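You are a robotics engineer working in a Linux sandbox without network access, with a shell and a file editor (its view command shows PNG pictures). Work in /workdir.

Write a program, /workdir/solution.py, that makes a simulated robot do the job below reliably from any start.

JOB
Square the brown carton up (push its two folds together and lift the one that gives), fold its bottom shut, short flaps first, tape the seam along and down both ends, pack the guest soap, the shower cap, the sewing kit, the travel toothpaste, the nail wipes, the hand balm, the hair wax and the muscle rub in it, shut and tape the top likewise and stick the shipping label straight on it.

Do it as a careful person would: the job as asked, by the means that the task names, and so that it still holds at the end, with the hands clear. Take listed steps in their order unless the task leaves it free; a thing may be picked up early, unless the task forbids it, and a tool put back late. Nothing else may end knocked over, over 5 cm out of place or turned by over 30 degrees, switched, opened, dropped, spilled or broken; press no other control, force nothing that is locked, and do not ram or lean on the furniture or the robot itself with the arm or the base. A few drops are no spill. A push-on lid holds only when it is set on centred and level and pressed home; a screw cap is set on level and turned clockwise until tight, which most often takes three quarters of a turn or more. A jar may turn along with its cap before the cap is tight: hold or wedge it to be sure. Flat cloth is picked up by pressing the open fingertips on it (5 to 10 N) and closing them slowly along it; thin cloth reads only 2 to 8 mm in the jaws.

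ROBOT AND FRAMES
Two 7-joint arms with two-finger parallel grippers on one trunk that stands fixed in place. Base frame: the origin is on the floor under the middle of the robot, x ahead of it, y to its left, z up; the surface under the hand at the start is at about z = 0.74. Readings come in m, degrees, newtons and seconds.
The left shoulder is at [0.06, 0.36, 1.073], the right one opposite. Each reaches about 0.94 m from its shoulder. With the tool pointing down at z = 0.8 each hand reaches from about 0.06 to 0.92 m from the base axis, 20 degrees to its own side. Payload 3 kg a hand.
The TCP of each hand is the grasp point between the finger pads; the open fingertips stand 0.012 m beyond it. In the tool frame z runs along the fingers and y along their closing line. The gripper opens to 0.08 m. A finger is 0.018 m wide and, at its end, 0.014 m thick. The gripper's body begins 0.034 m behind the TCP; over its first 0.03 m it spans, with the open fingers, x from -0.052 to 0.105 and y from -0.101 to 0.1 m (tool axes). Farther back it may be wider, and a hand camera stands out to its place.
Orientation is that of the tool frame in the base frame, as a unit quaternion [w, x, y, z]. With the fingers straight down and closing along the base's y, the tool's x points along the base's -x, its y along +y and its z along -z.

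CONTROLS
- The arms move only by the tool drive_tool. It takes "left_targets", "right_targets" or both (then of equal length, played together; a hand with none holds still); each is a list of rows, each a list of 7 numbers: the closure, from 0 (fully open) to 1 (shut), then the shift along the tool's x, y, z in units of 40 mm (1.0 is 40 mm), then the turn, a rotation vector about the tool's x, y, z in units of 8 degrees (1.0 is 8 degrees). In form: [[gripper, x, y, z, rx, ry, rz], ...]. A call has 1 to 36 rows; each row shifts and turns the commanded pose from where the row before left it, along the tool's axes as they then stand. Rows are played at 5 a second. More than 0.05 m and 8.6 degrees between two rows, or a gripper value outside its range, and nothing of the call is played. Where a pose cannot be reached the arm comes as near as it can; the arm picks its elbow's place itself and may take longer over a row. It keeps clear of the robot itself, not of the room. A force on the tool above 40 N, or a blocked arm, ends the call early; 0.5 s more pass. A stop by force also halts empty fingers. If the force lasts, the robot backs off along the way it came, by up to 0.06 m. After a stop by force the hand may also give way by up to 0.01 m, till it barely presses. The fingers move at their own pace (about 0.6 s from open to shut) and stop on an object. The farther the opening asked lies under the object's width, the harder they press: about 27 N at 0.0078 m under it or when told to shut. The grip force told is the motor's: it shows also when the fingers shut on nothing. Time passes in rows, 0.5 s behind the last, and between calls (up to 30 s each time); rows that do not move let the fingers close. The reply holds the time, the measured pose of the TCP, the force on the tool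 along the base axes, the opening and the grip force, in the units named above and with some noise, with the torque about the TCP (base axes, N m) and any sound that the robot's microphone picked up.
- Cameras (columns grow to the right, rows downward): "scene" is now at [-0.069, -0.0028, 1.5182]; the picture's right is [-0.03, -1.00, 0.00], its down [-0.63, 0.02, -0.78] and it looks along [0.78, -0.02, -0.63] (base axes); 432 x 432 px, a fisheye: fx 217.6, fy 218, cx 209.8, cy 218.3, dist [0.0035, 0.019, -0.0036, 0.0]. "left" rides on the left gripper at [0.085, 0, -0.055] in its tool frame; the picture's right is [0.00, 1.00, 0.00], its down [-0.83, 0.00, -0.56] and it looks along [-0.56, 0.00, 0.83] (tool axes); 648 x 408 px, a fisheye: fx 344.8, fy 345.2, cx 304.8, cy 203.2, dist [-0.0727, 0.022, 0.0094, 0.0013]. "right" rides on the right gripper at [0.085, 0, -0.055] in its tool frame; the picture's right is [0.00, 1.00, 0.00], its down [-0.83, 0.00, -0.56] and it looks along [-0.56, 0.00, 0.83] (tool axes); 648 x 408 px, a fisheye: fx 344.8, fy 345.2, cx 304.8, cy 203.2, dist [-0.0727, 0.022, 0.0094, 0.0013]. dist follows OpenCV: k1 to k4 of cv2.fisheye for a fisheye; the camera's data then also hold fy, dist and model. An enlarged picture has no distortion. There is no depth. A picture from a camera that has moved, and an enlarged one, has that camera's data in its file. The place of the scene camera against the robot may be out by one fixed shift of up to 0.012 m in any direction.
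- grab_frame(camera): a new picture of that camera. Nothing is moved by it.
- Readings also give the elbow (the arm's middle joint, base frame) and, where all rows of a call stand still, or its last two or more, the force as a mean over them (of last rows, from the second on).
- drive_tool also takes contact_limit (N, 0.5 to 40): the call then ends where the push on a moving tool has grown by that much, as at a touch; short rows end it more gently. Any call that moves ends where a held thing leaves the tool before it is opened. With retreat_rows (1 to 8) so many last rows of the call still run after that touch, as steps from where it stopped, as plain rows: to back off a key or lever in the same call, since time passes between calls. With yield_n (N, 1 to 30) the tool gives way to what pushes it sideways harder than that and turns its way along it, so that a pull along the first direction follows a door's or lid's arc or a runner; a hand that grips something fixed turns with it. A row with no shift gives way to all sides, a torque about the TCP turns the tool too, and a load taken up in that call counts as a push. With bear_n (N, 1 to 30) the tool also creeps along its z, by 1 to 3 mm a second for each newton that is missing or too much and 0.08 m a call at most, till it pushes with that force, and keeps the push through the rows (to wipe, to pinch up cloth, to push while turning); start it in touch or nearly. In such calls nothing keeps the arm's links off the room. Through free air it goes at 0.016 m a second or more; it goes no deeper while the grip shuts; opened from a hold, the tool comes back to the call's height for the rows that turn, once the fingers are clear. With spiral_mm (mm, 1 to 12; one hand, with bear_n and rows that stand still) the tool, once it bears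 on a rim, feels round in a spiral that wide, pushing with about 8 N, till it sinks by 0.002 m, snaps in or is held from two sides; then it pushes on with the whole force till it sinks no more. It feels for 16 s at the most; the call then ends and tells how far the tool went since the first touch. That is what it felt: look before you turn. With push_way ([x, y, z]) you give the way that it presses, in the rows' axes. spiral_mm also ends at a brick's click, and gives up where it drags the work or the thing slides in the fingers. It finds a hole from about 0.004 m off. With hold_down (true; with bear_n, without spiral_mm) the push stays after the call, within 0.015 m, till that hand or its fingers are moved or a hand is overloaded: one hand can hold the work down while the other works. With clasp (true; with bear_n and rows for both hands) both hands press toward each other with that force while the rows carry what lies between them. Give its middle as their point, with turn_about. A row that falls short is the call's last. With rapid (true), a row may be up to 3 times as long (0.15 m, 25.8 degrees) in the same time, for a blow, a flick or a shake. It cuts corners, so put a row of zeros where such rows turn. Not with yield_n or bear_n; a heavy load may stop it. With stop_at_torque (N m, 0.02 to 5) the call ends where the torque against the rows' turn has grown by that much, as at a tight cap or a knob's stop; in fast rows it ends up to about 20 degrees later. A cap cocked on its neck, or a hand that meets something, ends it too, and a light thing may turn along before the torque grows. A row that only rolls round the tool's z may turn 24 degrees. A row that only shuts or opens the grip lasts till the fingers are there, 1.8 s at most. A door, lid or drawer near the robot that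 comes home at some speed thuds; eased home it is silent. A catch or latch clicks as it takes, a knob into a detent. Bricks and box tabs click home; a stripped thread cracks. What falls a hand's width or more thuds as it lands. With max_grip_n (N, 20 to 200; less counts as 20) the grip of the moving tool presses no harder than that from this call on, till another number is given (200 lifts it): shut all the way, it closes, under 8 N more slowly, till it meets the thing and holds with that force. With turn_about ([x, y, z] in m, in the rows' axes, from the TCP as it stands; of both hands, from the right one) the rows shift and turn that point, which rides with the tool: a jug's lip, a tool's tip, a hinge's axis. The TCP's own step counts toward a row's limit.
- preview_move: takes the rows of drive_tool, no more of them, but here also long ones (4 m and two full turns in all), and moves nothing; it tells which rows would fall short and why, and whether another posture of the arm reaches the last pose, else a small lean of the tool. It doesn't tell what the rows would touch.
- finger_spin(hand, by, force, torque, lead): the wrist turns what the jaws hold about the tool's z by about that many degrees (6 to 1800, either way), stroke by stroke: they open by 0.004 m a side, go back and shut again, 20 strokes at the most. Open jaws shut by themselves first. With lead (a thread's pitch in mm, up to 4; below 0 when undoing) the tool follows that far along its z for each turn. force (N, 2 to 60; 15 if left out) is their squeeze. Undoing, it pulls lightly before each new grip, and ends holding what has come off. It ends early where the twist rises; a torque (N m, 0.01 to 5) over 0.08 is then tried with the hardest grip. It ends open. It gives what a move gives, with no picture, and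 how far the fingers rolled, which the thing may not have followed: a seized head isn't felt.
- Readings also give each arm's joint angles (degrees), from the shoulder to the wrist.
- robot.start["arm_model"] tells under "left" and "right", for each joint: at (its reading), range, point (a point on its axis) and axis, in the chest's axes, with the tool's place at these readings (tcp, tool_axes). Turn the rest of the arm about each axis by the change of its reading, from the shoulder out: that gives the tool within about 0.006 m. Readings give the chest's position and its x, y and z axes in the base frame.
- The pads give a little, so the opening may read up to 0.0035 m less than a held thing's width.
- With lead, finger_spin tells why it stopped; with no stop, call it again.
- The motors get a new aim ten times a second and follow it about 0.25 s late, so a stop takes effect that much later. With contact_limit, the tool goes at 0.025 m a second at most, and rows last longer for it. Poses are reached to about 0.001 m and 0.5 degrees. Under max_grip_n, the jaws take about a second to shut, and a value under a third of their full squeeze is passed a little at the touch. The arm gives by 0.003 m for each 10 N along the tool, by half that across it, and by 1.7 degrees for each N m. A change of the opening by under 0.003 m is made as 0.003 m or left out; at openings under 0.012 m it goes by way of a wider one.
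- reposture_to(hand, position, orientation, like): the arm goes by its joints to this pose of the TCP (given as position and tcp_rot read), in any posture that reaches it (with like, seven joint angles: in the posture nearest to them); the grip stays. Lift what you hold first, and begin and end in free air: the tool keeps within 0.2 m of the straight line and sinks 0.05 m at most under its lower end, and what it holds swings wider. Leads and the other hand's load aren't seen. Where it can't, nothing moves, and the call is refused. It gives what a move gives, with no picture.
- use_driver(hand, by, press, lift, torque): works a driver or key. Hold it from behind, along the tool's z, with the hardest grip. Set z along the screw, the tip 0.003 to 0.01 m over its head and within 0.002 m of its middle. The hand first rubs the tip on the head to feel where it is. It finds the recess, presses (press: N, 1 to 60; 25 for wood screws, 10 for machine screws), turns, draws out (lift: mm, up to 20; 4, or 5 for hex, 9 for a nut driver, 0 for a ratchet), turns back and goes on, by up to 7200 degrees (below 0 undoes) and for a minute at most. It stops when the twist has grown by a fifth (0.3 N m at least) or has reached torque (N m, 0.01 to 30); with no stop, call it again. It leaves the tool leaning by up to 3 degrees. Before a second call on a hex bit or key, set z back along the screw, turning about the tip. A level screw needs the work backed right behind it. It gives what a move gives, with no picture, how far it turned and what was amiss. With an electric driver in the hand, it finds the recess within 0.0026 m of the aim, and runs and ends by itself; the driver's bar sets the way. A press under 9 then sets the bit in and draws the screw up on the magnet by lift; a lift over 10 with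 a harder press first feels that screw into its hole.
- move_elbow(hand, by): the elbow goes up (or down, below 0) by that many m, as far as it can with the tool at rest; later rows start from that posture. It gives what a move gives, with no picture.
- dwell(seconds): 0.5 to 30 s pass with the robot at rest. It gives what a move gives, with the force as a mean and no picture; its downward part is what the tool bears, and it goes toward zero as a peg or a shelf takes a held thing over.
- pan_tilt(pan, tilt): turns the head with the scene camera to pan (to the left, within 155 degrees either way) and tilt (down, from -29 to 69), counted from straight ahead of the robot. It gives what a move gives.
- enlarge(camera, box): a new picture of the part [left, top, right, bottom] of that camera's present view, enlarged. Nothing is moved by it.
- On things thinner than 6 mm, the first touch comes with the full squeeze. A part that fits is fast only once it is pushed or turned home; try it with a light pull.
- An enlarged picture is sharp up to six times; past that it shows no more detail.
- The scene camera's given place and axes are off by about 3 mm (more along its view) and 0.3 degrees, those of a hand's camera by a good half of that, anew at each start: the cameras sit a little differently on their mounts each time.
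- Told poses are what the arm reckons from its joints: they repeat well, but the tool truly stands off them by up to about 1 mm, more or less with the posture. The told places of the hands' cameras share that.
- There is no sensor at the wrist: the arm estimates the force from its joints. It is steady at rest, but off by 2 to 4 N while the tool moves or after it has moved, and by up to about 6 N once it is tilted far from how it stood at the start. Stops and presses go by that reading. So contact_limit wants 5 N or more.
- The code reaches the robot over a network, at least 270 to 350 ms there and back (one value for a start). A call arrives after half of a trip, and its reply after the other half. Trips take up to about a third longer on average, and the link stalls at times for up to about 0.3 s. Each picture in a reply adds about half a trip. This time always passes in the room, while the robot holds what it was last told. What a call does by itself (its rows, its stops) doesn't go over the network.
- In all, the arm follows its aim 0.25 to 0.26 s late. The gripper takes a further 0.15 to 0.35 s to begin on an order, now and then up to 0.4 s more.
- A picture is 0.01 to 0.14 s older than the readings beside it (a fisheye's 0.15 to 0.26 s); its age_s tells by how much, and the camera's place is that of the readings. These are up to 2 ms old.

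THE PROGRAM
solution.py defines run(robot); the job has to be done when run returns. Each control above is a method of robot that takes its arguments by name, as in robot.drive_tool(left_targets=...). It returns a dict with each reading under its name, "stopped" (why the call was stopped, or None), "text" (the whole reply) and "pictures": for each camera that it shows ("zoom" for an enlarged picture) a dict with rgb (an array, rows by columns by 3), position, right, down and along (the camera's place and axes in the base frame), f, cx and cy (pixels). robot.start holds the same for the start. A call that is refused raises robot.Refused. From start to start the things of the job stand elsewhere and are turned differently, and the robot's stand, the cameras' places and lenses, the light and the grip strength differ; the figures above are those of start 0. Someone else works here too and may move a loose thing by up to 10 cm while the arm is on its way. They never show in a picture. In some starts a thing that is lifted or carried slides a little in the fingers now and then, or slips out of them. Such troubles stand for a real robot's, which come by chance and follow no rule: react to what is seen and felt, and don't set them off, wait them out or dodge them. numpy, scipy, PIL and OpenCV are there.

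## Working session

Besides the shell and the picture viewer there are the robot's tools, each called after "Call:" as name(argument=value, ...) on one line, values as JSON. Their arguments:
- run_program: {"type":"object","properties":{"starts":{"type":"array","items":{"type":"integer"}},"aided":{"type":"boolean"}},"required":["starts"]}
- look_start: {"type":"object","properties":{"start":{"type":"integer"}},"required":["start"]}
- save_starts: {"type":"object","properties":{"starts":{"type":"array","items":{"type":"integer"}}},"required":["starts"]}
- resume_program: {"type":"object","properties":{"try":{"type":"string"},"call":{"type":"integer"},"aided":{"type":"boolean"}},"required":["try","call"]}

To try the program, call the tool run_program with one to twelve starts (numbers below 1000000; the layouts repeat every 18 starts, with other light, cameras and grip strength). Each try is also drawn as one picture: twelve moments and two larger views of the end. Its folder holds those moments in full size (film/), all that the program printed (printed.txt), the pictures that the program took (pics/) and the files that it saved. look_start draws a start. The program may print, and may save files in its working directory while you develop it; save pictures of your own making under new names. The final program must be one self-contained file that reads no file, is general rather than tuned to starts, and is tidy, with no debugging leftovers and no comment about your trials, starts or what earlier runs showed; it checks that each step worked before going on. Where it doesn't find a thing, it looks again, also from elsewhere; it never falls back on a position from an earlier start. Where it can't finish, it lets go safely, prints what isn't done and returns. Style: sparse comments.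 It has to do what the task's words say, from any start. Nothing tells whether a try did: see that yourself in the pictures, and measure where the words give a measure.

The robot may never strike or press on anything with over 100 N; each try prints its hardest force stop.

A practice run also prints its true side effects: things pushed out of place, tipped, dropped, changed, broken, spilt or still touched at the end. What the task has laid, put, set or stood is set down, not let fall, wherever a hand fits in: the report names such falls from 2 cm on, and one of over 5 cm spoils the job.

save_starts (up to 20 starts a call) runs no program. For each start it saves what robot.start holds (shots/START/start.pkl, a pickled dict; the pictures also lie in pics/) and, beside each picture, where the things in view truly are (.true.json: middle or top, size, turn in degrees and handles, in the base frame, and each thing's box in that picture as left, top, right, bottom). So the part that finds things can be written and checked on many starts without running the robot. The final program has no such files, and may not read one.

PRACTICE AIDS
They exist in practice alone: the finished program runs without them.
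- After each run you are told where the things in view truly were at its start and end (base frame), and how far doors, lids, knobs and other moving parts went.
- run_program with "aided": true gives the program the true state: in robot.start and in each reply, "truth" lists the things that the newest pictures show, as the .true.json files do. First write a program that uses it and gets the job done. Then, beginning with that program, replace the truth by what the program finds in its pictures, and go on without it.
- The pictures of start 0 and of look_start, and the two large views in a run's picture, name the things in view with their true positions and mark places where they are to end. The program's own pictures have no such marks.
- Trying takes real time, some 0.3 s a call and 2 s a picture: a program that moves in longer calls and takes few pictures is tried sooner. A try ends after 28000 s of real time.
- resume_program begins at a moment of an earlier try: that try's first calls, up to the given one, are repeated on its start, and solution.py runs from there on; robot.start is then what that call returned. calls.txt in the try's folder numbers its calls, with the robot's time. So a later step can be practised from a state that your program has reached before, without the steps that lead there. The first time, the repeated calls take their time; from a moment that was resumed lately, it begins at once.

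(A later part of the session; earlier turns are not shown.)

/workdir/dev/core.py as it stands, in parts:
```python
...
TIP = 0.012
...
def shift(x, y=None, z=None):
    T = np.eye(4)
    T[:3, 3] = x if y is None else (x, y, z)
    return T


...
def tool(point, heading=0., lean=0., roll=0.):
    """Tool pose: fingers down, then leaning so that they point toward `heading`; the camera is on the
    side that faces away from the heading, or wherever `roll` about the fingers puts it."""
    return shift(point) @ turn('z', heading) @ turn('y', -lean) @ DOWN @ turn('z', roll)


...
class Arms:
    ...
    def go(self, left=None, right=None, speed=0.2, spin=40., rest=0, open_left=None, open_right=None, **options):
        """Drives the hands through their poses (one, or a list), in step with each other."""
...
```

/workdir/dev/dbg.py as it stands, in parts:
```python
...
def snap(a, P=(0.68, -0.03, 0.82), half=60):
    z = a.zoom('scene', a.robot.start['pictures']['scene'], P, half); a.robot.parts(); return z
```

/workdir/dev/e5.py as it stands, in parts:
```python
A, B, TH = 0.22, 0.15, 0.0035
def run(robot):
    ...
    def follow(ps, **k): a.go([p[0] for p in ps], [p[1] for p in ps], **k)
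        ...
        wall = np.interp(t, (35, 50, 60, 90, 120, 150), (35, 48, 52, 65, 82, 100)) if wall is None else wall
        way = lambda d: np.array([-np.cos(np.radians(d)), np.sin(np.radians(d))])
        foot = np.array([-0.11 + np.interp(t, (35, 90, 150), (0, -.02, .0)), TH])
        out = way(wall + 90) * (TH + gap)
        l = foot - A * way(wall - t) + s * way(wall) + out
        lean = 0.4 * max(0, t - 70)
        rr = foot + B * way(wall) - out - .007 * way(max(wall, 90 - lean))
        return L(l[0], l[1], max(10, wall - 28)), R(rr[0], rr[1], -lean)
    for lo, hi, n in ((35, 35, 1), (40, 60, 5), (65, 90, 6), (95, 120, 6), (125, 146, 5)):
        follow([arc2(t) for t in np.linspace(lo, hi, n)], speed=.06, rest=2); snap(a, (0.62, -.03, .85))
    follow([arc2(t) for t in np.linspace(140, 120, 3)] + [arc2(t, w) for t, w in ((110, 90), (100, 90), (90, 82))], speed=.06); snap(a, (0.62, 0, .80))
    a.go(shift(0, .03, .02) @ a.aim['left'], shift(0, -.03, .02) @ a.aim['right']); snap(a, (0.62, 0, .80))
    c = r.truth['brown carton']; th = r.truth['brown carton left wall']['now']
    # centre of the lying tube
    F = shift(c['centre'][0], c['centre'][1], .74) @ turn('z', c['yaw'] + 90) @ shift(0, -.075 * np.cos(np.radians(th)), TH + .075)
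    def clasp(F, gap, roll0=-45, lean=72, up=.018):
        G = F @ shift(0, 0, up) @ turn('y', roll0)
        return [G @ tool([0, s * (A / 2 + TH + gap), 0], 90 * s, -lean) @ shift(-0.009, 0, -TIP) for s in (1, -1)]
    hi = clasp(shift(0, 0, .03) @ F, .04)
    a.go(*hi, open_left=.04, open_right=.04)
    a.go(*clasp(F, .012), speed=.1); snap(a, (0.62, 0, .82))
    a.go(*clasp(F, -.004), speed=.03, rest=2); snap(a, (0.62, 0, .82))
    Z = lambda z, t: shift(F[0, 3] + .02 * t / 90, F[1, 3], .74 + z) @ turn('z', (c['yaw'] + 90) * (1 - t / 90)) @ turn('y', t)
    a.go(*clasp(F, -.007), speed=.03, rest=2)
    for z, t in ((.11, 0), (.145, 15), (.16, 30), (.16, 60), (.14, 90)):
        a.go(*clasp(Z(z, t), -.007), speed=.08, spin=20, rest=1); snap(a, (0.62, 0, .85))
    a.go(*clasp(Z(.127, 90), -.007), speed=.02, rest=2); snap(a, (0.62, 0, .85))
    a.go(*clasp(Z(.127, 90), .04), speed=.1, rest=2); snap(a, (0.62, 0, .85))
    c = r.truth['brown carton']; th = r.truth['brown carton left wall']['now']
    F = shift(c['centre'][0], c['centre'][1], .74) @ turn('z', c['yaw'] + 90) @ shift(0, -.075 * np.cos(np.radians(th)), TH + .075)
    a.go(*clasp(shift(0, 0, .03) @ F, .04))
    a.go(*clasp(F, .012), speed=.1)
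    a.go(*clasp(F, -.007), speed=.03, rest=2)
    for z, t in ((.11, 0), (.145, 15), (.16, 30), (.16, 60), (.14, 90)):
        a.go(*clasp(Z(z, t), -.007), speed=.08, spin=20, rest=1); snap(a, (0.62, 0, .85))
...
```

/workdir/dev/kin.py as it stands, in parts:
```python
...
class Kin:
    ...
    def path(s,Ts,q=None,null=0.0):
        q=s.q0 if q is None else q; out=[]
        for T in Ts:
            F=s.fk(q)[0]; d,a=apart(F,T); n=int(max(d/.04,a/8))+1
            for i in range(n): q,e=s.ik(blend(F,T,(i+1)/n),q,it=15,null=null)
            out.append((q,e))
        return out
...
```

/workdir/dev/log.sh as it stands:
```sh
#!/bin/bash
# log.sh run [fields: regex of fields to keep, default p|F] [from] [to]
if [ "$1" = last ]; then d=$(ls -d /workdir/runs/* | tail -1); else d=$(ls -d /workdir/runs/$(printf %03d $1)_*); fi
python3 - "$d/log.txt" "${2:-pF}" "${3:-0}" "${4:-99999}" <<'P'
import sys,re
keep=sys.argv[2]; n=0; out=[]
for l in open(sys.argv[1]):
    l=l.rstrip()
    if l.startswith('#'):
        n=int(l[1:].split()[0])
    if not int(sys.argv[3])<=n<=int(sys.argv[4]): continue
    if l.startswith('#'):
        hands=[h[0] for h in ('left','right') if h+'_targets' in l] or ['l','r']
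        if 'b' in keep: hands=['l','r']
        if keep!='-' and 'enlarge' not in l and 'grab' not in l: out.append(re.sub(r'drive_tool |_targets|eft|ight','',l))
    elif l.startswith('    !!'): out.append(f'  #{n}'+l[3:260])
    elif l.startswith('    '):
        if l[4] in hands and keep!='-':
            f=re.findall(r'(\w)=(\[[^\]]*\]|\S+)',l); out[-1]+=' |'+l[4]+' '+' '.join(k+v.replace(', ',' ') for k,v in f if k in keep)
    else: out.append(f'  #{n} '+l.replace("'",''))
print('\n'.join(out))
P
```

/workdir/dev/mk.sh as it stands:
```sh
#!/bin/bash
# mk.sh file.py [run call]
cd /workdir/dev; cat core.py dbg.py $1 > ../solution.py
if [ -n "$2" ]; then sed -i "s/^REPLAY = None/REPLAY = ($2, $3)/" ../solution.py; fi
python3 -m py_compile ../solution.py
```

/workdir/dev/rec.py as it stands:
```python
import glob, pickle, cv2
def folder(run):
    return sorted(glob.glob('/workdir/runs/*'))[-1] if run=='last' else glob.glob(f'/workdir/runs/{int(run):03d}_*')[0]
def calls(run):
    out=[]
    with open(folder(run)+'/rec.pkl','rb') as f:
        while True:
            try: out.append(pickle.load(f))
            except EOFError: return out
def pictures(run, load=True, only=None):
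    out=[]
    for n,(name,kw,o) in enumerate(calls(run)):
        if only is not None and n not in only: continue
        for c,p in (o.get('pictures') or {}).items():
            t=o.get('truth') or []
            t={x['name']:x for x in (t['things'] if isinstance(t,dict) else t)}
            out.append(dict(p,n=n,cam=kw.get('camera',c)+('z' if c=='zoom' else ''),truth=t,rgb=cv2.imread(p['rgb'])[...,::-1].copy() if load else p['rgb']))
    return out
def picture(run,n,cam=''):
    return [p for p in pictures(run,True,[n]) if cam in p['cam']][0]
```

View /tmp/a.png

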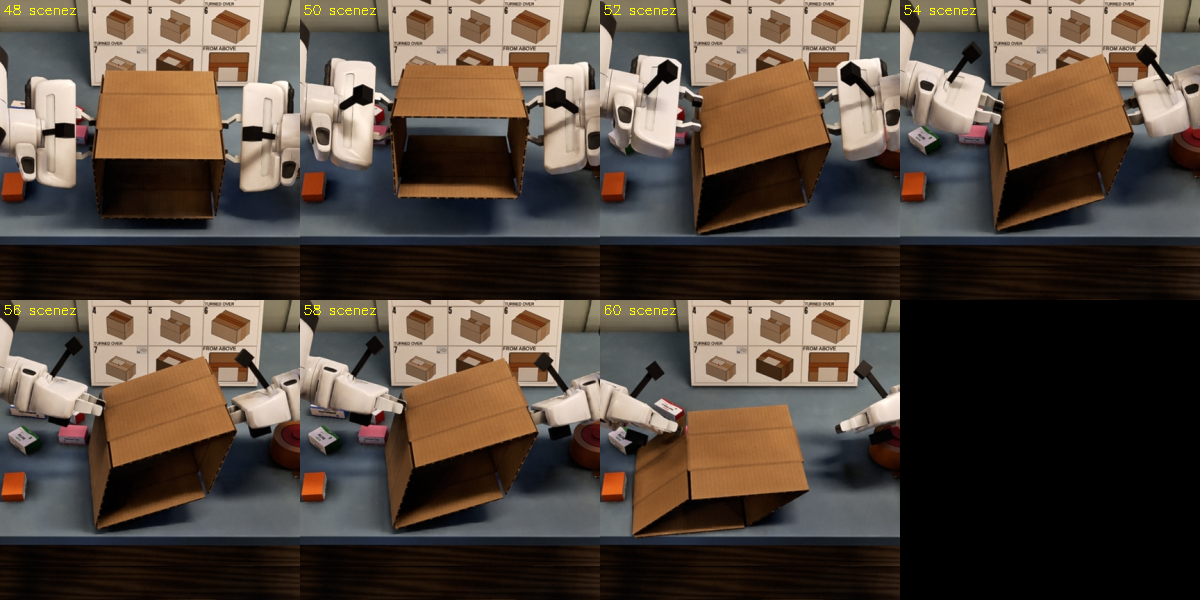

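```bash
cd /workdir; dev/log.sh last qwgM 46 53; dev/log.sh 17 qwg 30 36; python3 - <<'E'
import sys; sys.path.insert(0,'dev')
from rec import *
c=calls(18)
print(c[51][1]); print(c[51][2]['text'])
E
```

```text
#46 t=75.9 l=6 r=6 |l M[0.31 0.08 -0.01] w0.04 g0.2 q[-33.9 56.9 47.7 109.0 73.2 39.9 -15.9] |r M[0.31 -0.14 0.27] w0.04 g1.3 q[-14.1 44.1 22.8 110.8 92.5 57.1 -19.9]
#47 t=77.4 l=3 r=3 |l M[0.25 0.07 -0.12] w0.04 g0.0 q[-35.3 53.0 49.5 111.1 74.2 39.9 -13.9] |r M[0.12 -0.23 0.36] w0.04 g1.4 q[-14.7 39.8 23.5 113.0 92.4 57.1 -17.5]
  #48 >> {right wall: 89.5, left wall: 89.5, left T: 0.0, right B: 0.0, right T: 1.0, left B: 0.0, back wall: 90.5, back T: 0.1, back B: 0.1} {carton: ([0.665, -0.006, 0.772], -90.0, 0)}
#49 t=80.1 l=5 r=5 |l M[0.4 -0.13 -0.09] w0.04 g0.1 q[-32.8 46.9 47.3 110.1 69.6 43.3 9.4] |r M[0.08 -0.22 0.21] w0.04 g1.3 q[-13.6 36.0 22.6 111.6 85.8 57.5 5.2]
  #50 >> {right wall: 89.5, left wall: 89.5, left T: 0.0, right B: 0.0, right T: 1.0, left B: 0.0, back wall: 90.5, back T: 0.1} {carton: ([0.649, -0.005, 0.809], -90.0, 15)}
#51 t=82.5 l=5 r=5 |l M[0.37 0.0 0.1] w0.04 g0.0 q[-29.2 44.9 44.1 107.3 64.9 47.8 30.1] |r M[-0.01 -0.2 0.25] w0.0396 g0.1 q[-11.7 36.2 21.3 107.9 79.0 60.0 25.9]
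  #52 >> {right wall: 65.2, right B: 0.0, left wall: 65.2, right T: 0.9, left T: 0.0, back wall: 114.8, back T: 0.1, left B: 0.0, back B: 0.1} {carton: ([0.659, 0.02, 0.77], -83.0, 15)}
#53 t=85.8 l=9 r=9 |l M[0.27 -0.27 0.08] w0.04 g0.1 q[-23.0 47.7 36.7 98.2 57.1 59.2 65.6] |r M[0.14 -0.14 0.26] w0.0396 g0.1 q[-9.5 42.0 17.8 98.4 69.2 69.1 60.9]
#30 t=50.8 l=3 r=3 |l w0.04 g0.6 q[-37.9 50.7 48.6 114.5 74.9 42.6 -15.4] |r w0.0404 g1.2 q[-10.3 37.9 21.1 115.1 96.9 57.6 -19.5]
  #31 >> {left wall: 89.7, right wall: 89.7, left T: 0.0, right T: -0.0, right B: 0.0, left B: 0.0, back wall: 90.3} {carton: ([0.648, 0.016, 0.771], -91.0, 0)}
#32 t=53.2 l=5 r=5 |l w0.04 g0.1 q[-35.8 44.4 47.0 113.8 70.5 45.6 7.6] |r w0.04 g1.0 q[-9.6 34.1 20.6 113.8 90.1 57.4 3.3]
  #33 >> {left wall: 89.6, right wall: 89.5, left T: 0.0, right T: -0.0, right B: 0.0, left B: 0.0, back wall: 90.5} {carton: ([0.631, 0.017, 0.809], -90.0, 15)}
#34 t=55.7 l=5 r=5 |l w0.04 g0.0 q[-32.3 42.4 43.9 110.9 65.4 49.8 28.1] |r w0.04 g0.5 q[-8.2 34.1 19.5 110.5 82.9 59.3 24.1]
  #35 >> {left wall: 108.4, right wall: 108.4, left B: 0.0, left T: 0.0, back wall: 71.6, right T: -0.0} {carton: ([0.668, -0.009, 0.761], -93.0, 10)}
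#36 t=59.1 l=9 r=9 |l w0.04 g0.3 q[-26.2 45.6 36.8 102.2 57.3 60.6 63.6] |r w0.0396 g0.1 q[-6.6 39.4 16.6 101.5 72.8 67.7 58.7]
{'left_targets': [[0.5, 0.04703, -0.07305, -0.01579, -0.14026, -0.002, -0.4473], [0.5, 0.05148, -0.06965, -0.0172, -0.14026, -0.002, -0.4473], [0.5, 0.05571, -0.06595, -0.01855, -0.14026, -0.002, -0.4473], [0.5, 0.0597, -0.06197, -0.01982, -0.14026, -0.002, -0.4473], [0.5, 0.0, 0.0, 0.0, 0.0, 0.0, 0.0]], 'right_targets': [[0.5, 0.04524, 0.07685, -0.01418, 0.14944, 0.002, 0.44432], [0.5, 0.04991, 0.07358, -0.01574, 0.14944, 0.002, 0.44432], [0.5, 0.05437, 0.07, -0.01722, 0.14944, 0.002, 0.44432], [0.5, 0.0586, 0.06612, -0.01863, 0.14944, 0.002, 0.44432], [0.5, 0.0, 0.0, 0.0, 0.0, 0.0, 0.0]]}
t: 82.5
left_position: [0.68, 0.1126, 0.9112]
left_tcp_rot: [-0.34, -0.509, 0.626, -0.484]
left_force: [1.2, 1.7, 2.2]
left_ft_torque: [0.37, 0.0, 0.1]
left_width: 0.04
left_gripper_force: 0.0
left_joint angles: [-29.2, 44.9, 44.1, 107.3, 64.9, 47.8, 30.1]
left_elbow: [0.319, 0.4391, 1.255]
right_position: [0.6759, -0.1254, 0.9097]
right_tcp_rot: [-0.338, 0.517, 0.62, 0.484]
right_force: [0.2, -3.1, -1.1]
right_ft_torque: [-0.01, -0.2, 0.25]
right_width: 0.0396
right_gripper_force: 0.1
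right_joint angles: [-11.7, 36.2, 21.3, 107.9, 79.0, 60.0, 25.9]
right_elbow: [0.3099, -0.3811, 1.2821]
left joints allow a turn about the tool's z of: [300.0, -90.0]
right joints allow a turn about the tool's z of: [90.0, -230.0]
chest position: [-0.0001, -0.0001, 1.0732]
chest axes: [[1.0, 0.0, 0.0001], [0.0, 1.0, 0.0], [-0.0001, 0.0, 1.0]]
head pan, tilt: [0.0, 52.1]
stops so far: 1, the hardest at 49 N
```

```bash
cd /workdir/dev; python3 - <<'E'
s=open('e5.py').read()
i=s.rindex("    c = r.truth['brown carton']")
s=s[:i]
s=s.replace("125, 146, 5","125, 137, 3").replace("np.linspace(140, 120, 3)","np.linspace(130, 120, 2)")
s=s.replace("for z, t in ((.11, 0), (.145, 15), (.16, 30), (.16, 60), (.14, 90)):","for z, t in ((.11, 0), (.145, 15), (.15, 20), (.155, 25), (.16, 30), (.16, 60), (.14, 90)):")
s=s.replace("speed=.06, rest=2); snap(a, (0.62, -.03, .85))","speed=.06, rest=2)")
open('e5.py','w').write(s)
E
./mk.sh e5.py
```

```text
(no output)
```

Call:
run_program(starts=[35], aided=true)

```text
start 35: the program ran to its end; ended at 70 s after 42 calls; force stops 0; side effects: parcel left top is still touched; picture: runs/019_start35/film.png
truly, at the start (base frame, m): brown carton middle [0.705, 0.035, 0.742], turned -90.0 degrees; guest soap middle [0.786, 0.293, 0.753], turned 46.0 degrees; brown carton inside top [0.66, 0.035, 0.818], turned -90.0 degrees; shower cap middle [0.806, 0.185, 0.752], turned -95.0 degrees; sewing kit middle [0.642, 0.292, 0.751], turned -176.0 degrees; travel toothpaste middle [0.894, 0.299, 0.753], turned -99.0 degrees; nail wipes middle [0.886, 0.202, 0.755], turned 52.0 degrees; hand balm middle [0.763, 0.405, 0.758], turned -5.0 degrees; hair wax middle [0.552, 0.387, 0.758], turned 160.0 degrees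; muscle rub middle [0.693, 0.42, 0.758], turned 9.0 degrees; shipping label middle [0.795, -0.455, 0.815], turned -90.0 degrees; brown carton back wall middle [0.705, -0.115, 0.751], turned to 178.0 degrees (shut 90.0, open 0.0); brown carton back bottom flap middle [0.616, -0.115, 0.751], turned to 0.0 degrees (shut 90.0, open 0.0); brown carton back top flap middle [0.794, -0.115, 0.751], turned to 0.0 degrees (shut 90.0, open 0.0); red tape gun middle [0.719, -0.321, 0.769], turned 2.0 degrees; brown carton front bottom flap middle [0.616, 0.035, 0.742], turned to 0.0 degrees (shut 90.0, open 0.0)
truly, at the end (base frame, m): brown carton middle [0.62, 0.121, 0.742], turned -85.0 degrees; guest soap middle [0.786, 0.293, 0.753], turned 46.0 degrees; brown carton inside top [0.575, 0.117, 0.818], turned -85.0 degrees; shower cap middle [0.806, 0.185, 0.752], turned -95.0 degrees; sewing kit middle [0.642, 0.292, 0.751], turned -176.0 degrees; travel toothpaste middle [0.894, 0.299, 0.753], turned -99.0 degrees; nail wipes middle [0.886, 0.202, 0.755], turned 52.0 degrees; hand balm middle [0.763, 0.405, 0.758], turned -5.0 degrees; hair wax middle [0.552, 0.387, 0.758], turned 160.0 degrees; muscle rub middle [0.693, 0.42, 0.758], turned 9.0 degrees; shipping label middle [0.795, -0.455, 0.815], turned -90.0 degrees; brown carton left top flap middle [0.699, 0.189, 0.8], turned to 1.6 degrees (shut 90.0, open 0.0); brown carton left wall middle [0.614, 0.182, 0.801], turned to 48.2 degrees (shut 90.0, open 0.0); brown carton front top flap middle [0.708, 0.129, 0.742], turned to 0.0 degrees (shut 90.0, open 0.0); brown carton right wall middle [0.634, -0.04, 0.798], turned to 48.2 degrees (shut 90.0, open 0.0); brown carton back top flap middle [0.717, 0.03, 0.857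], turned to 0.1 degrees (shut 90.0, open 0.0)
truly, parts that move: brown carton back wall turns from 90 (shut) to 0 (open) degrees: 178 at the start, 45 to 178 on the way, 144.5 at the end; brown carton back bottom flap turns from 90 (shut) to 0 (open) degrees: 0 at the start, 0 to 0 on the way, 0 at the end; brown carton back top flap turns from 90 (shut) to 0 (open) degrees: 0 at the start, 0 to 0.1 on the way, 0.1 at the end; brown carton front bottom flap turns from 90 (shut) to 0 (open) degrees: 0 at the start, 0 to 0 on the way, 0 at the end; brown carton left wall turns from 90 (shut) to 0 (open) degrees: 2 at the start, 2 to 135 on the way, 48.2 at the end; brown carton left top flap turns from 90 (shut) to 0 (open) degrees: 0 at the start, 0 to 2.1 on the way, 1.6 at the end; brown carton left bottom flap turns from 90 (shut) to 0 (open) degrees: 0 at the start, 0 to 0 on the way, 0 at the end; brown carton right bottom flap turns from 90 (shut) to 0 (open) degrees: 0 at the start, 0 to 0 on the way, -0 at the end
```

```bash
cd /workdir; dev/log.sh last pF 13 99 | cut -c1-200 | tail -40
```

```text
#13 t=29.6 l=7 r=7 |l p[0.6447 0.1061 0.8881] F[1.5 3.3 -3.5] |r p[0.6452 -0.12 0.8938] F[0.1 -2.2 0.7]
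#14 t=31.5 l=5 r=5 |l p[0.6448 0.0972 0.9054] F[1.6 3.5 -3.5] |r p[0.6457 -0.0911 0.8939] F[0.8 -4.9 0.8]
#15 t=35.5 l=15 r=15 |l p[0.645 0.1402 0.7828] F[0.0 0.7 -2.1] |r p[0.6447 -0.1282 0.8955] F[-0.1 1.8 0.4]
  #16 >> {left wall: 91.8, right wall: 91.8, left T: 0.0, right T: 0.0, left B: 0.0} {carton: ([0.643, 0.017, 0.762], -90.0, 10)}
#17 t=37.2 l=1 r=1 |l p[0.6444 0.1703 0.8032] F[0.6 1.6 -3.0] |r p[0.6445 -0.1587 0.9159] F[-0.2 0.9 0.1]
  #18 >> {left wall: 78.0, left T: 0.0, left B: 0.0, right wall: 78.0, right T: 0.0} {carton: ([0.643, 0.022, 0.742], -90.0, 0)}
#19 t=40.8 l=10 r=10 |l p[0.6465 0.1737 0.8624] F[1.8 0.9 -4.5] |r p[0.6463 -0.1611 0.8631] F[-0.1 -0.2 1.4]
#20 t=43.0 l=3 r=3 |l p[0.6467 0.1461 0.8326] F[0.9 0.6 -2.8] |r p[0.6463 -0.1336 0.8334] F[-0.5 0.1 1.4]
  #21 >> {left wall: 77.9, right wall: 77.9, left T: 0.0, right T: 0.0, right B: 0.0} {carton: ([0.643, 0.022, 0.742], -90.0, 0)}
#22 t=45.5 l=5 r=5 |l p[0.6466 0.1356 0.8333] F[-0.6 11.7 -0.3] |r p[0.6482 -0.1223 0.8341] F[1.7 -7.6 5.9]
  #23 >> {left wall: 85.1, right wall: 85.1, left T: 0.0, right T: 0.0, right B: 0.0} {carton: ([0.644, 0.015, 0.742], -89.0, 0)}
#24 t=47.6 l=3 r=3 |l p[0.6469 0.135 0.8333] F[-0.9 15.5 1.6] |r p[0.649 -0.1215 0.8346] F[1.7 -12.2 7.6]
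#25 t=49.1 l=3 r=3 |l p[0.6473 0.1343 0.8627] F[0.9 14.4 -4.3] |r p[0.648 -0.122 0.8631] F[1.4 -13.4 -0.7]
  #26 >> {left wall: 89.8, right wall: 89.8, left T: 0.0, right T: 0.0, right B: 0.0} {carton: ([0.644, 0.007, 0.771], -89.0, 0)}
#27 t=51.6 l=5 r=5 |l p[0.6549 0.1344 0.8972] F[1.3 14.1 -5.1] |r p[0.6552 -0.1218 0.8969] F[-0.4 -11.5 -0.6]
  #28 >> {left wall: 89.8, right wall: 89.8, left T: 0.0, right T: 0.0, right B: 0.0} {carton: ([0.628, 0.008, 0.809], -90.0, 15)}
#29 t=53.7 l=3 r=3 |l p[0.6564 0.134 0.9012] F[0.8 13.0 -5.5] |r p[0.6574 -0.1222 0.9016] F[-0.1 -12.6 1.4]
  #30 >> {left wall: 89.7, right wall: 89.7, left T: 0.0, right T: 0.0, right B: 0.0} {carton: ([0.622, 0.007, 0.815], -90.0, 20)}
#31 t=55.7 l=3 r=3 |l p[0.6596 0.1343 0.9058] F[1.4 12.4 -5.1] |r p[0.6591 -0.1216 0.9052] F[0.1 -12.6 1.0]
  #32 >> {left wall: 90.2, right wall: 90.2, left T: 0.0, right T: 0.0, right B: 0.0} {carton: ([0.617, 0.007, 0.823], -90.0, 25)}
#33 t=57.8 l=3 r=3 |l p[0.6607 0.1289 0.9098] F[1.5 6.2 -4.7] |r p[0.6604 -0.1173 0.91] F[0.8 -5.1 1.8]
  #34 >> {right wall: 65.9, left wall: 65.9, left T: -0.0, right T: 0.0, right B: -0.0} {carton: ([0.64, 0.049, 0.76], -85.0, 8)}
#35 t=61.0 l=9 r=9 |l p[0.6706 0.1263 0.9035] F[0.3 -0.6 -3.9] |r p[0.6701 -0.1143 0.904] F[0.4 0.2 0.2]
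  #36 >> {left wall: 68.6, left T: -0.0, right wall: 68.6, right T: 0.0, back wall: 111.4} {carton: ([0.63, 0.061, 0.742], -89.0, 0)}
#37 t=64.4 l=9 r=9 |l p[0.6775 0.1267 0.876] F[2.2 0.5 -2.9] |r p[0.6771 -0.1141 0.8766] F[-0.1 1.5 2.1]
  #38 >> {left T: 1.5, left wall: 41.9, right wall: 41.9, right T: 0.0, back T: 0.1} {carton: ([0.622, 0.113, 0.742], -85.0, 0)}
#39 t=67.1 l=6 r=6 |l p[0.6777 0.1273 0.8643] F[1.2 2.2 1.2] |r p[0.6772 -0.1151 0.8632] F[-0.1 -1.2 1.9]
  #40 >> {left T: 2.1, left wall: 35.5, right T: 0.0, front T: -0.0, back wall: 144.5} {carton: ([0.62, 0.121, 0.742], -85.0, 0)}
#41 t=69.5 l=5 r=5 |l p[0.6775 0.1731 0.8632] F[1.6 0.1 -3.9] |r p[0.6775 -0.161 0.8632] F[0.7 -0.4 -0.3]
  #42 >> {left T: 1.6, left wall: 48.2, front T: 0.0, right wall: 48.2, back T: 0.1} {carton: ([0.62, 0.121, 0.742], -85.0, 0)}
```

```bash
cd /workdir/dev; python3 - <<'E'
s=open('e5.py').read()
s=s.replace("for z, t in ((.11, 0), (.145, 15), (.15, 20), (.155, 25), (.16, 30), (.16, 60), (.14, 90)):","for z, t in ((.11, 0), (.15, 0), (.17, 0), (.19, 0), (.21, 0), (.21, 20), (.21, 30), (.21, 40)):")
s=s[:s.index("    a.go(*clasp(Z(.127, 90), -.007)")]
open('e6.py','w').write(s)
E
./mk.sh e6.py 19 26
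```

```text
(no output)
```

Call:
resume_program(try="019_start35", call=26, aided=true)

```text
start 35: the program ran to its end; ended at 66 s after 14 calls; force stops 0; side effects: parcel back is still touched; parcel left is still touched; picture: runs/020_start35/film.png
truly, at the start (base frame, m): brown carton middle [0.705, 0.035, 0.742], turned -90.0 degrees; guest soap middle [0.786, 0.293, 0.753], turned 46.0 degrees; brown carton inside top [0.66, 0.035, 0.818], turned -90.0 degrees; shower cap middle [0.806, 0.185, 0.752], turned -95.0 degrees; sewing kit middle [0.642, 0.292, 0.751], turned -176.0 degrees; travel toothpaste middle [0.894, 0.299, 0.753], turned -99.0 degrees; nail wipes middle [0.886, 0.202, 0.755], turned 52.0 degrees; hand balm middle [0.763, 0.405, 0.758], turned -5.0 degrees; hair wax middle [0.552, 0.387, 0.758], turned 160.0 degrees; muscle rub middle [0.693, 0.42, 0.758], turned 9.0 degrees; shipping label middle [0.795, -0.455, 0.815], turned -90.0 degrees; brown carton back wall middle [0.705, -0.115, 0.751], turned to 178.0 degrees (shut 90.0, open 0.0); brown carton back bottom flap middle [0.616, -0.115, 0.751], turned to 0.0 degrees (shut 90.0, open 0.0); brown carton back top flap middle [0.794, -0.115, 0.751], turned to 0.0 degrees (shut 90.0, open 0.0); red tape gun middle [0.719, -0.321, 0.769], turned 2.0 degrees; brown carton front bottom flap middle [0.616, 0.035, 0.742], turned to 0.0 degrees (shut 90.0, open 0.0)
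truly, at the end (base frame, m): brown carton middle [0.598, 0.023, 0.838], turned -100.0 degrees; guest soap middle [0.786, 0.293, 0.753], turned 46.0 degrees; brown carton inside top [0.592, -0.009, 0.92], turned -100.0 degrees; shower cap middle [0.806, 0.185, 0.752], turned -95.0 degrees; sewing kit middle [0.642, 0.292, 0.751], turned -176.0 degrees; travel toothpaste middle [0.894, 0.299, 0.753], turned -99.0 degrees; nail wipes middle [0.886, 0.202, 0.755], turned 52.0 degrees; hand balm middle [0.763, 0.405, 0.758], turned -5.0 degrees; hair wax middle [0.552, 0.387, 0.758], turned 160.0 degrees; muscle rub middle [0.693, 0.42, 0.758], turned 9.0 degrees; shipping label middle [0.795, -0.455, 0.815], turned -90.0 degrees; brown carton left wall middle [0.651, 0.112, 0.946], turned to 104.2 degrees (shut 90.0, open 0.0); brown carton left top flap middle [0.727, 0.115, 0.906], turned to 0.0 degrees (shut 90.0, open 0.0); brown carton left bottom flap middle [0.576, 0.11, 0.985], turned to 0.0 degrees (shut 90.0, open 0.0); brown carton right wall middle [0.616, -0.093, 0.864], turned to 104.2 degrees (shut 90.0, open 0.0); brown carton back wall middle [0.669, -0.003, 0.972], turned to 75.8 degrees (shut 90.0, open 0.0)
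truly, parts that move: brown carton back wall turns from 90 (shut) to 0 (open) degrees: 178 at the start, 45 to 178 on the way, 75.8 at the end; brown carton back bottom flap turns from 90 (shut) to 0 (open) degrees: 0 at the start, 0 to 0 on the way, 0 at the end; brown carton back top flap turns from 90 (shut) to 0 (open) degrees: 0 at the start, 0 to 0.1 on the way, 0.1 at the end; brown carton front bottom flap turns from 90 (shut) to 0 (open) degrees: 0 at the start, 0 to 0 on the way, 0 at the end; brown carton left wall turns from 90 (shut) to 0 (open) degrees: 2 at the start, 2 to 135 on the way, 104.2 at the end; brown carton left top flap turns from 90 (shut) to 0 (open) degrees: 0 at the start, 0 to 0 on the way, 0 at the end; brown carton left bottom flap turns from 90 (shut) to 0 (open) degrees: 0 at the start, 0 to 0 on the way, 0 at the end; brown carton front top flap turns from 90 (shut) to 0 (open) degrees: 0.2 at the start, 0.2 to 0.2 on the way, 0.2 at the end
```

```bash
cd /workdir; dev/log.sh last pF 25 99 | cut -c1-200 | tail -40
```

```text
#25 t=49.1 l=3 r=3 |l p[0.6473 0.1343 0.8627] F[0.9 14.4 -4.3] |r p[0.648 -0.122 0.8631] F[1.4 -13.4 -0.7]
  #26 >> {left wall: 89.8, right wall: 89.8, left T: 0.0, right T: 0.0, right B: 0.0} {carton: ([0.644, 0.007, 0.771], -89.0, 0)}
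#27 t=51.5 l=4 r=4 |l p[0.6476 0.1338 0.9029] F[-0.3 13.9 -5.2] |r p[0.6482 -0.1222 0.9034] F[0.1 -10.9 -1.1]
  #28 >> {left wall: 89.8, right wall: 89.8, left T: 0.0, right T: 0.0, right B: 0.0} {carton: ([0.645, 0.007, 0.811], -89.0, 0)}
#29 t=53.5 l=3 r=3 |l p[0.6473 0.1335 0.9232] F[0.8 13.3 -6.4] |r p[0.6475 -0.1226 0.9227] F[0.0 -11.3 -0.5]
  #30 >> {left wall: 90.2, right wall: 90.2, left T: 0.0, right T: 0.0, right B: 0.0} {carton: ([0.644, 0.007, 0.831], -90.0, 1)}
#31 t=55.6 l=3 r=3 |l p[0.6472 0.1341 0.9425] F[2.3 10.6 -4.1] |r p[0.6478 -0.1221 0.9438] F[0.2 -12.4 0.2]
  #32 >> {left wall: 89.7, right wall: 89.7, left T: 0.0, right T: 0.0, right B: 0.0} {carton: ([0.644, 0.007, 0.851], -89.0, 0)}
#33 t=57.7 l=3 r=3 |l p[0.6471 0.1342 0.9635] F[1.3 15.0 -5.2] |r p[0.6481 -0.1223 0.9633] F[0.4 -12.8 0.3]
  #34 >> {left wall: 89.8, right wall: 89.8, left T: 0.0, right T: 0.0, right B: 0.0} {carton: ([0.644, 0.007, 0.871], -89.0, 0)}
#35 t=60.6 l=7 r=7 |l p[0.6573 0.1342 0.9611] F[0.6 13.1 -4.1] |r p[0.6576 -0.1219 0.9611] F[-0.6 -11.0 -0.6]
  #36 >> {left wall: 89.8, right wall: 89.8, left T: 0.0, right T: 0.0, right B: 0.0} {carton: ([0.623, 0.008, 0.876], -90.0, 20)}
#37 t=62.8 l=4 r=4 |l p[0.6601 0.1271 0.9602] F[0.2 2.3 -3.4] |r p[0.6595 -0.1143 0.9605] F[0.3 -2.1 0.6]
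  #38 >> {left wall: 105.7, left T: 0.0, left B: 0.0, right wall: 105.7, back wall: 74.3} {carton: ([0.598, 0.021, 0.836], -99.0, 36)}
#39 t=65.1 l=4 r=4 |l p[0.6639 0.127 0.9582] F[0.9 2.2 -3.7] |r p[0.6634 -0.1145 0.9582] F[-0.5 -2.0 1.1]
  #40 >> {left wall: 104.2, left T: 0.0, left B: 0.0, right wall: 104.2, back wall: 75.8} {carton: ([0.598, 0.023, 0.838], -100.0, 36)}
```

```bash
cd /workdir/dev; python3 - <<'E'
s=open('e6.py').read()
s=s.replace("(.21, 20), (.21, 30), (.21, 40)):","(.21, 20), *[(.21, t) for t in np.arange(24, 36, 1.5)]):")
open('e6.py','w').write(s)
E
./mk.sh e6.py 20 36
```

```text
(no output)
```

Call:
resume_program(try="020_start35", call=36, aided=true)

```text
start 35: the program ran to its end; ended at 77 s after 16 calls; force stops 0; side effects: parcel right is still touched; parcel left is still touched; parcel left bottom is still touched; picture: runs/021_start35/film.png
truly, at the start (base frame, m): brown carton middle [0.705, 0.035, 0.742], turned -90.0 degrees; guest soap middle [0.786, 0.293, 0.753], turned 46.0 degrees; brown carton inside top [0.66, 0.035, 0.818], turned -90.0 degrees; shower cap middle [0.806, 0.185, 0.752], turned -95.0 degrees; sewing kit middle [0.642, 0.292, 0.751], turned -176.0 degrees; travel toothpaste middle [0.894, 0.299, 0.753], turned -99.0 degrees; nail wipes middle [0.886, 0.202, 0.755], turned 52.0 degrees; hand balm middle [0.763, 0.405, 0.758], turned -5.0 degrees; hair wax middle [0.552, 0.387, 0.758], turned 160.0 degrees; muscle rub middle [0.693, 0.42, 0.758], turned 9.0 degrees; shipping label middle [0.795, -0.455, 0.815], turned -90.0 degrees; brown carton back wall middle [0.705, -0.115, 0.751], turned to 178.0 degrees (shut 90.0, open 0.0); brown carton back bottom flap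 middle [0.616, -0.115, 0.751], turned to 0.0 degrees (shut 90.0, open 0.0); brown carton back top flap middle [0.794, -0.115, 0.751], turned to 0.0 degrees (shut 90.0, open 0.0); red tape gun middle [0.719, -0.321, 0.769], turned 2.0 degrees; brown carton front bottom flap middle [0.616, 0.035, 0.742], turned to 0.0 degrees (shut 90.0, open 0.0)
truly, at the end (base frame, m): brown carton middle [0.597, -0.017, 0.836], turned -105.0 degrees; guest soap middle [0.786, 0.293, 0.753], turned 46.0 degrees; brown carton inside top [0.597, -0.03, 0.924], turned -105.0 degrees; shower cap middle [0.806, 0.185, 0.752], turned -95.0 degrees; sewing kit middle [0.642, 0.292, 0.751], turned -176.0 degrees; nail wipes middle [0.886, 0.202, 0.755], turned 52.0 degrees; hand balm middle [0.763, 0.405, 0.758], turned -5.0 degrees; hair wax middle [0.552, 0.387, 0.758], turned 160.0 degrees; muscle rub middle [0.693, 0.42, 0.758], turned 9.0 degrees; shipping label middle [0.795, -0.455, 0.815], turned -90.0 degrees; brown carton left wall middle [0.668, 0.1, 0.914], turned to 113.7 degrees (shut 90.0, open 0.0); brown carton left bottom flap middle [0.597, 0.113, 0.959], turned to 0.4 degrees (shut 90.0, open 0.0); brown carton right wall middle [0.61, -0.113, 0.884], turned to 113.7 degrees (shut 90.0, open 0.0); brown carton back wall middle [0.681, 0.004, 0.962], turned to 66.3 degrees (shut 90.0, open 0.0); brown carton right top flap middle [0.681, -0.126, 0.838], turned to 0.0 degrees (shut 90.0, open 0.0); brown carton left top flap middle [0.739, 0.088, 0.868], turned to 0.0 degrees (shut 90.0, open 0.0)
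truly, parts that move: brown carton back wall turns from 90 (shut) to 0 (open) degrees: 178 at the start, 66.3 to 178 on the way, 66.3 at the end; brown carton back bottom flap turns from 90 (shut) to 0 (open) degrees: 0 at the start, 0 to 0.1 on the way, 0.1 at the end; brown carton back top flap turns from 90 (shut) to 0 (open) degrees: 0 at the start, 0 to 0.1 on the way, 0.1 at the end; brown carton front bottom flap turns from 90 (shut) to 0 (open) degrees: 0 at the start, 0 to 0 on the way, 0 at the end; brown carton left wall turns from 90 (shut) to 0 (open) degrees: 89.8 at the start, 89.6 to 113.7 on the way, 113.7 at the end; brown carton right wall turns from 90 (shut) to 0 (open) degrees: 89.8 at the start, 89.6 to 113.7 on the way, 113.7 at the end; brown carton left top flap turns from 90 (shut) to 0 (open) degrees: 0 at the start, 0 to 0 on the way, 0 at the end; brown carton right top flap turns from 90 (shut) to 0 (open) degrees: 0 at the start, 0 to 0 on the way, 0 at the end
```

```bash
cd /workdir; dev/log.sh last pFM 35 99 | cut -c1-200 | tail -40
```

```text
#35 t=60.6 l=7 r=7 |l p[0.6573 0.1342 0.9611] F[0.6 13.1 -4.1] M[-0.45 -0.2 -0.2] |r p[0.6576 -0.1219 0.9611] F[-0.6 -11.0 -0.6] M[-0.04 0.27 0.19]
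  #36 >> {left wall: 89.8, right wall: 89.8, left T: 0.0, right T: 0.0, right B: 0.0} {carton: ([0.623, 0.008, 0.876], -90.0, 20)}
#37 t=62.7 l=3 r=3 |l p[0.6588 0.1342 0.9609] F[-0.3 13.6 -3.4] M[-0.48 -0.15 -0.13] |r p[0.6595 -0.122 0.9612] F[-0.1 -11.7 -0.3] M[0.04 0.12 0.29]
  #38 >> {left wall: 89.6, right wall: 89.6, left T: 0.0, right T: 0.0, right B: 0.0, left B: 0.0, back wall: 90.4, back T: 0.1, back B: 0.1} {carton: ([0.619, 0.008, 0.878], -90.0, 24)}
#39 t=64.6 l=2 r=2 |l p[0.6596 0.134 0.9601] F[1.2 13.1 -5.4] M[-0.6 -0.17 -0.29] |r p[0.6599 -0.122 0.9607] F[-0.9 -11.5 0.4] M[0.04 0.05 0.19]
  #40 >> {left wall: 89.8, right wall: 89.8, left T: 0.0, right T: 0.0, right B: 0.0, left B: 0.0, back wall: 90.2, back T: 0.1, back B: 0.1} {carton: ([0.617, 0.007, 0.878], -90.0, 25)}
#41 t=66.4 l=2 r=2 |l p[0.6597 0.1308 0.9608] F[2.5 8.1 -2.6] M[-0.45 -0.15 -0.04] |r p[0.6593 -0.1186 0.9611] F[-2.1 -6.7 -0.1] M[-0.09 0.33 0.34]
  #42 >> {left wall: 108.5, right wall: 108.5, left T: 0.0, left B: 0.0, right T: 0.0, right B: 0.0, back wall: 71.5, back T: 0.1} {carton: ([0.604, 0.003, 0.849], -98.0, 29)}
#43 t=68.3 l=2 r=2 |l p[0.6595 0.1277 0.9608] F[1.8 3.3 -3.2] M[-0.36 -0.14 -0.27] |r p[0.659 -0.1151 0.9607] F[-0.3 -3.9 0.9] M[-0.04 0.4 0.39]
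  #44 >> {left wall: 110.1, left T: 0.0, left B: 0.0, right wall: 110.1, back wall: 69.9, right T: 0.0, right B: 0.0, back T: 0.1} {carton: ([0.602, 0.006, 0.844], -99.0, 31)}
#45 t=70.3 l=2 r=2 |l p[0.66 0.1276 0.961] F[1.8 5.0 -3.0] M[-0.42 -0.18 -0.25] |r p[0.6599 -0.1147 0.9609] F[-1.7 -4.9 0.8] M[-0.12 0.04 0.33]
  #46 >> {left wall: 110.4, left T: 0.0, left B: 0.0, right wall: 110.4, back wall: 69.6, right T: 0.0, right B: 0.0, back T: 0.1} {carton: ([0.599, 0.005, 0.846], -99.0, 33)}
#47 t=72.1 l=2 r=2 |l p[0.6609 0.1276 0.9597] F[1.2 4.2 -2.7] M[-0.35 -0.24 -0.13] |r p[0.6606 -0.1146 0.9607] F[-1.5 -3.8 0.7] M[-0.13 0.11 0.25]
  #48 >> {left wall: 110.5, left T: 0.0, left B: 0.0, right wall: 110.5, back wall: 69.5, right T: 0.0, right B: 0.0, back T: 0.1} {carton: ([0.598, 0.005, 0.846], -100.0, 33)}
#49 t=74.0 l=2 r=2 |l p[0.6612 0.1277 0.9598] F[3.2 4.6 -2.9] M[-0.49 -0.16 -0.33] |r p[0.6612 -0.1143 0.9603] F[-1.3 -4.7 0.5] M[-0.21 0.14 0.28]
  #50 >> {left wall: 110.5, left T: 0.0, left B: 0.0, right wall: 110.5, back wall: 69.5, right T: 0.0, right B: 0.0, back T: 0.1, back B: 0.1} {carton: ([0.597, 0.004, 0.847], -100.0, 34)}
#51 t=75.9 l=2 r=2 |l p[0.6614 0.1271 0.9596] F[0.7 2.6 -1.9] M[-0.18 -0.18 -0.26] |r p[0.6616 -0.1146 0.9597] F[0.0 -2.8 0.8] M[-0.26 0.25 0.33]
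  #52 >> {left wall: 113.7, left B: 0.4, right wall: 113.7, back wall: 66.3, right T: 0.0, left T: 0.0, right B: 0.0, back B: 0.1, back T: 0.1} {carton: ([0.597, -0.017, 0.836], -105.0, 34)}
```

```bash
cd /workdir/dev; python3 - <<'E'
s=open('e5.py').read()
s=s.replace("roll0=-45, lean=72, up=.018","roll0=-30, lean=80, up=.012")
s=s.replace("((.11, 0), (.145, 15), (.15, 20), (.155, 25), (.16, 30), (.16, 60), (.14, 90))","((.12, 0), (.16, 15), (.16, 24), (.16, 28), (.16, 40), (.16, 60), (.14, 90))")
open('e6.py','w').write(s)
E
./mk.sh e6.py 19 18
```

```text
(no output)
```

Call:
resume_program(try="019_start35", call=18, aided=true)

```text
start 35: the program ran to its end; ended at 71 s after 24 calls; force stops 0; side effects: none; picture: runs/022_start35/film.png
truly, at the start (base frame, m): brown carton middle [0.705, 0.035, 0.742], turned -90.0 degrees; guest soap middle [0.786, 0.293, 0.753], turned 46.0 degrees; brown carton inside top [0.66, 0.035, 0.818], turned -90.0 degrees; shower cap middle [0.806, 0.185, 0.752], turned -95.0 degrees; sewing kit middle [0.642, 0.292, 0.751], turned -176.0 degrees; travel toothpaste middle [0.894, 0.299, 0.753], turned -99.0 degrees; nail wipes middle [0.886, 0.202, 0.755], turned 52.0 degrees; hand balm middle [0.763, 0.405, 0.758], turned -5.0 degrees; hair wax middle [0.552, 0.387, 0.758], turned 160.0 degrees; muscle rub middle [0.693, 0.42, 0.758], turned 9.0 degrees; shipping label middle [0.795, -0.455, 0.815], turned -90.0 degrees; brown carton back wall middle [0.705, -0.115, 0.751], turned to 178.0 degrees (shut 90.0, open 0.0); brown carton back bottom flap middle [0.616, -0.115, 0.751], turned to 0.0 degrees (shut 90.0, open 0.0); brown carton back top flap middle [0.794, -0.115, 0.751], turned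 to 0.0 degrees (shut 90.0, open 0.0); red tape gun middle [0.719, -0.321, 0.769], turned 2.0 degrees; brown carton front bottom flap middle [0.616, 0.035, 0.742], turned to 0.0 degrees (shut 90.0, open 0.0)
truly, at the end (base frame, m): brown carton middle [0.585, 0.008, 0.866], turned -90.0 degrees; guest soap middle [0.786, 0.293, 0.753], turned 46.0 degrees; brown carton inside top [0.662, 0.008, 0.911], turned -90.0 degrees; shower cap middle [0.806, 0.185, 0.752], turned -95.0 degrees; sewing kit middle [0.642, 0.292, 0.751], turned -176.0 degrees; travel toothpaste middle [0.894, 0.299, 0.753], turned -99.0 degrees; nail wipes middle [0.886, 0.202, 0.755], turned 52.0 degrees; hand balm middle [0.763, 0.405, 0.758], turned -5.0 degrees; hair wax middle [0.552, 0.387, 0.758], turned 160.0 degrees; muscle rub middle [0.693, 0.42, 0.758], turned 9.0 degrees; shipping label middle [0.795, -0.455, 0.815], turned -90.0 degrees; brown carton left wall middle [0.663, 0.119, 0.866], turned to 89.3 degrees (shut 90.0, open 0.0); brown carton right wall middle [0.661, -0.105, 0.866], turned to 89.3 degrees (shut 90.0, open 0.0); brown carton left top flap middle [0.663, 0.119, 0.782], turned to 0.0 degrees (shut 90.0, open 0.0); brown carton right top flap middle [0.661, -0.105, 0.782], turned to 0.0 degrees (shut 90.0, open 0.0); brown carton right bottom flap middle [0.661, -0.105, 0.951], turned to 0.0 degrees (shut 90.0, open 0.0)
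truly, parts that move: brown carton back wall turns from 90 (shut) to 0 (open) degrees: 178 at the start, 45 to 178 on the way, 101.7 at the end; brown carton back bottom flap turns from 90 (shut) to 0 (open) degrees: 0 at the start, 0 to 0 on the way, 0 at the end; brown carton back top flap turns from 90 (shut) to 0 (open) degrees: 0 at the start, 0 to 0.1 on the way, 0.1 at the end; brown carton front bottom flap turns from 90 (shut) to 0 (open) degrees: 0 at the start, 0 to 0 on the way, 0 at the end; brown carton left wall turns from 90 (shut) to 0 (open) degrees: 2 at the start, 2 to 135 on the way, 89.3 at the end; brown carton left top flap turns from 90 (shut) to 0 (open) degrees: 0 at the start, 0 to 0 on the way, 0 at the end; brown carton left bottom flap turns from 90 (shut) to 0 (open) degrees: 0 at the start, 0 to 0 on the way, 0 at the end; brown carton front top flap turns from 90 (shut) to 0 (open) degrees: 0.2 at the start, 0.2 to 0.2 on the way, 0.2 at the end
```

```bash
cd /workdir; dev/log.sh last pF 22 99 | cut -c1-200 | tail -40
```

```text
#22 t=45.7 l=5 r=5 |l p[0.647 0.1354 0.8244] F[0.3 12.6 -1.3] |r p[0.6485 -0.1219 0.8258] F[1.7 -9.5 4.6]
  #23 >> {left wall: 81.6, right wall: 81.6, left T: 0.0, right T: 0.0, right B: 0.0} {carton: ([0.644, 0.02, 0.742], -89.0, 0)}
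#24 t=47.8 l=3 r=3 |l p[0.6472 0.135 0.8244] F[-2.1 17.2 2.5] |r p[0.6493 -0.1217 0.826] F[1.8 -13.4 3.9]
#25 t=49.5 l=4 r=4 |l p[0.6478 0.1335 0.8646] F[1.1 12.9 -3.9] |r p[0.6479 -0.1213 0.865] F[-1.0 -14.1 -1.8]
  #26 >> {left wall: 90.0, right wall: 90.0, left T: 0.0, right T: 0.0, right B: 0.0} {carton: ([0.645, 0.007, 0.78], -90.0, 1)}
#27 t=52.0 l=5 r=5 |l p[0.653 0.1333 0.9032] F[1.2 13.7 -4.8] |r p[0.6527 -0.1213 0.9046] F[0.3 -13.2 -0.2]
  #28 >> {left wall: 89.9, right wall: 89.9, left T: 0.0, right T: 0.0, right B: 0.0} {carton: ([0.628, 0.007, 0.823], -90.0, 15)}
#29 t=54.2 l=4 r=4 |l p[0.6558 0.1331 0.9032] F[1.4 12.7 -3.9] |r p[0.6559 -0.1213 0.9039] F[-0.6 -14.0 1.6]
  #30 >> {left wall: 89.9, right wall: 89.9, left T: 0.0, right T: 0.0, right B: 0.0} {carton: ([0.618, 0.007, 0.828], -90.0, 24)}
#31 t=56.2 l=3 r=3 |l p[0.657 0.1331 0.9026] F[0.6 13.1 -4.6] |r p[0.657 -0.1212 0.9039] F[0.8 -12.9 0.7]
  #32 >> {left wall: 89.4, right wall: 89.4, left T: 0.0, right T: 0.0, right B: 0.0} {carton: ([0.614, 0.008, 0.83], -90.0, 28)}
#33 t=58.7 l=5 r=5 |l p[0.6606 0.133 0.9016] F[1.1 13.1 -3.9] |r p[0.6597 -0.1217 0.9017] F[1.2 -11.1 0.2]
  #34 >> {left wall: 90.0, right wall: 90.0, left T: 0.0, right T: 0.0, right B: 0.0} {carton: ([0.604, 0.007, 0.839], -90.0, 40)}
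#35 t=61.6 l=7 r=7 |l p[0.6652 0.1337 0.8986] F[1.2 12.4 -3.6] |r p[0.6652 -0.1207 0.8992] F[0.5 -11.4 0.7]
  #36 >> {left wall: 90.0, right wall: 90.0, left T: 0.0, right T: 0.0, right B: 0.0} {carton: ([0.591, 0.008, 0.859], -90.0, 60)}
#37 t=65.0 l=9 r=9 |l p[0.6713 0.1329 0.8749] F[2.7 12.4 -4.0] |r p[0.6711 -0.1215 0.876] F[-0.1 -13.5 1.7]
  #38 >> {left wall: 90.0, right wall: 90.0, left T: 0.0, right T: 0.0, right B: 0.0} {carton: ([0.587, 0.007, 0.878], -91.0, 90)}
#39 t=67.7 l=6 r=6 |l p[0.6716 0.1337 0.8625] F[1.6 14.0 -3.5] |r p[0.6714 -0.121 0.8641] F[-0.3 -12.9 4.1]
  #40 >> {left wall: 90.2, right wall: 90.2, left T: 0.0, right T: 0.0, right B: 0.0} {carton: ([0.587, 0.008, 0.866], -91.0, 90)}
#41 t=70.2 l=5 r=5 |l p[0.6692 0.1731 0.8633] F[1.0 0.9 -3.4] |r p[0.6692 -0.1607 0.8643] F[-0.6 -0.8 -1.1]
  #42 >> {left wall: 89.3, right wall: 89.3, left T: 0.0, right T: 0.0, right B: 0.0} {carton: ([0.585, 0.008, 0.866], -90.0, 90)}
```

```bash
cd /workdir/dev
cp e6.py e7.py; cat >> e7.py <<'E'
    c = r.truth['brown carton inside']['centre'] if 'centre' in r.truth['brown carton inside'] else r.truth['brown carton inside']['top']
    U = shift(c[0], c[1], .866)
    def short(t, gap=0., rr=.035):
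        u = np.radians(t); o = TH / 2 + gap
        y = A / 2 + TH / 2 - rr * np.sin(u) + o * np.cos(u) + .053 - .013 * np.clip((t - 80) / 20, 0, 1) * 0
        return [U @ tool([0, s * y, .047 + rr * np.cos(u) + o * np.sin(u) + TIP]) for s in (1, -1)]
    a.go(*[shift(0, 0, .06) @ p for p in short(0, .03)], open_left=.08, open_right=.08)
    a.go(*short(0, .015)); snap(a, (0.66, 0, .9))
    for top in (45, 90, 120):
        follow([short(t) for t in np.linspace(0, top, 7)], speed=.05, rest=2); snap(a, (0.66, 0, .9))
        follow([short(t) for t in np.linspace(top, 0, 7)] + [short(0, .015)], speed=.08); snap(a, (0.66, 0, .9))
E
./mk.sh e7.py 22 42
```

```text
(no output)
```

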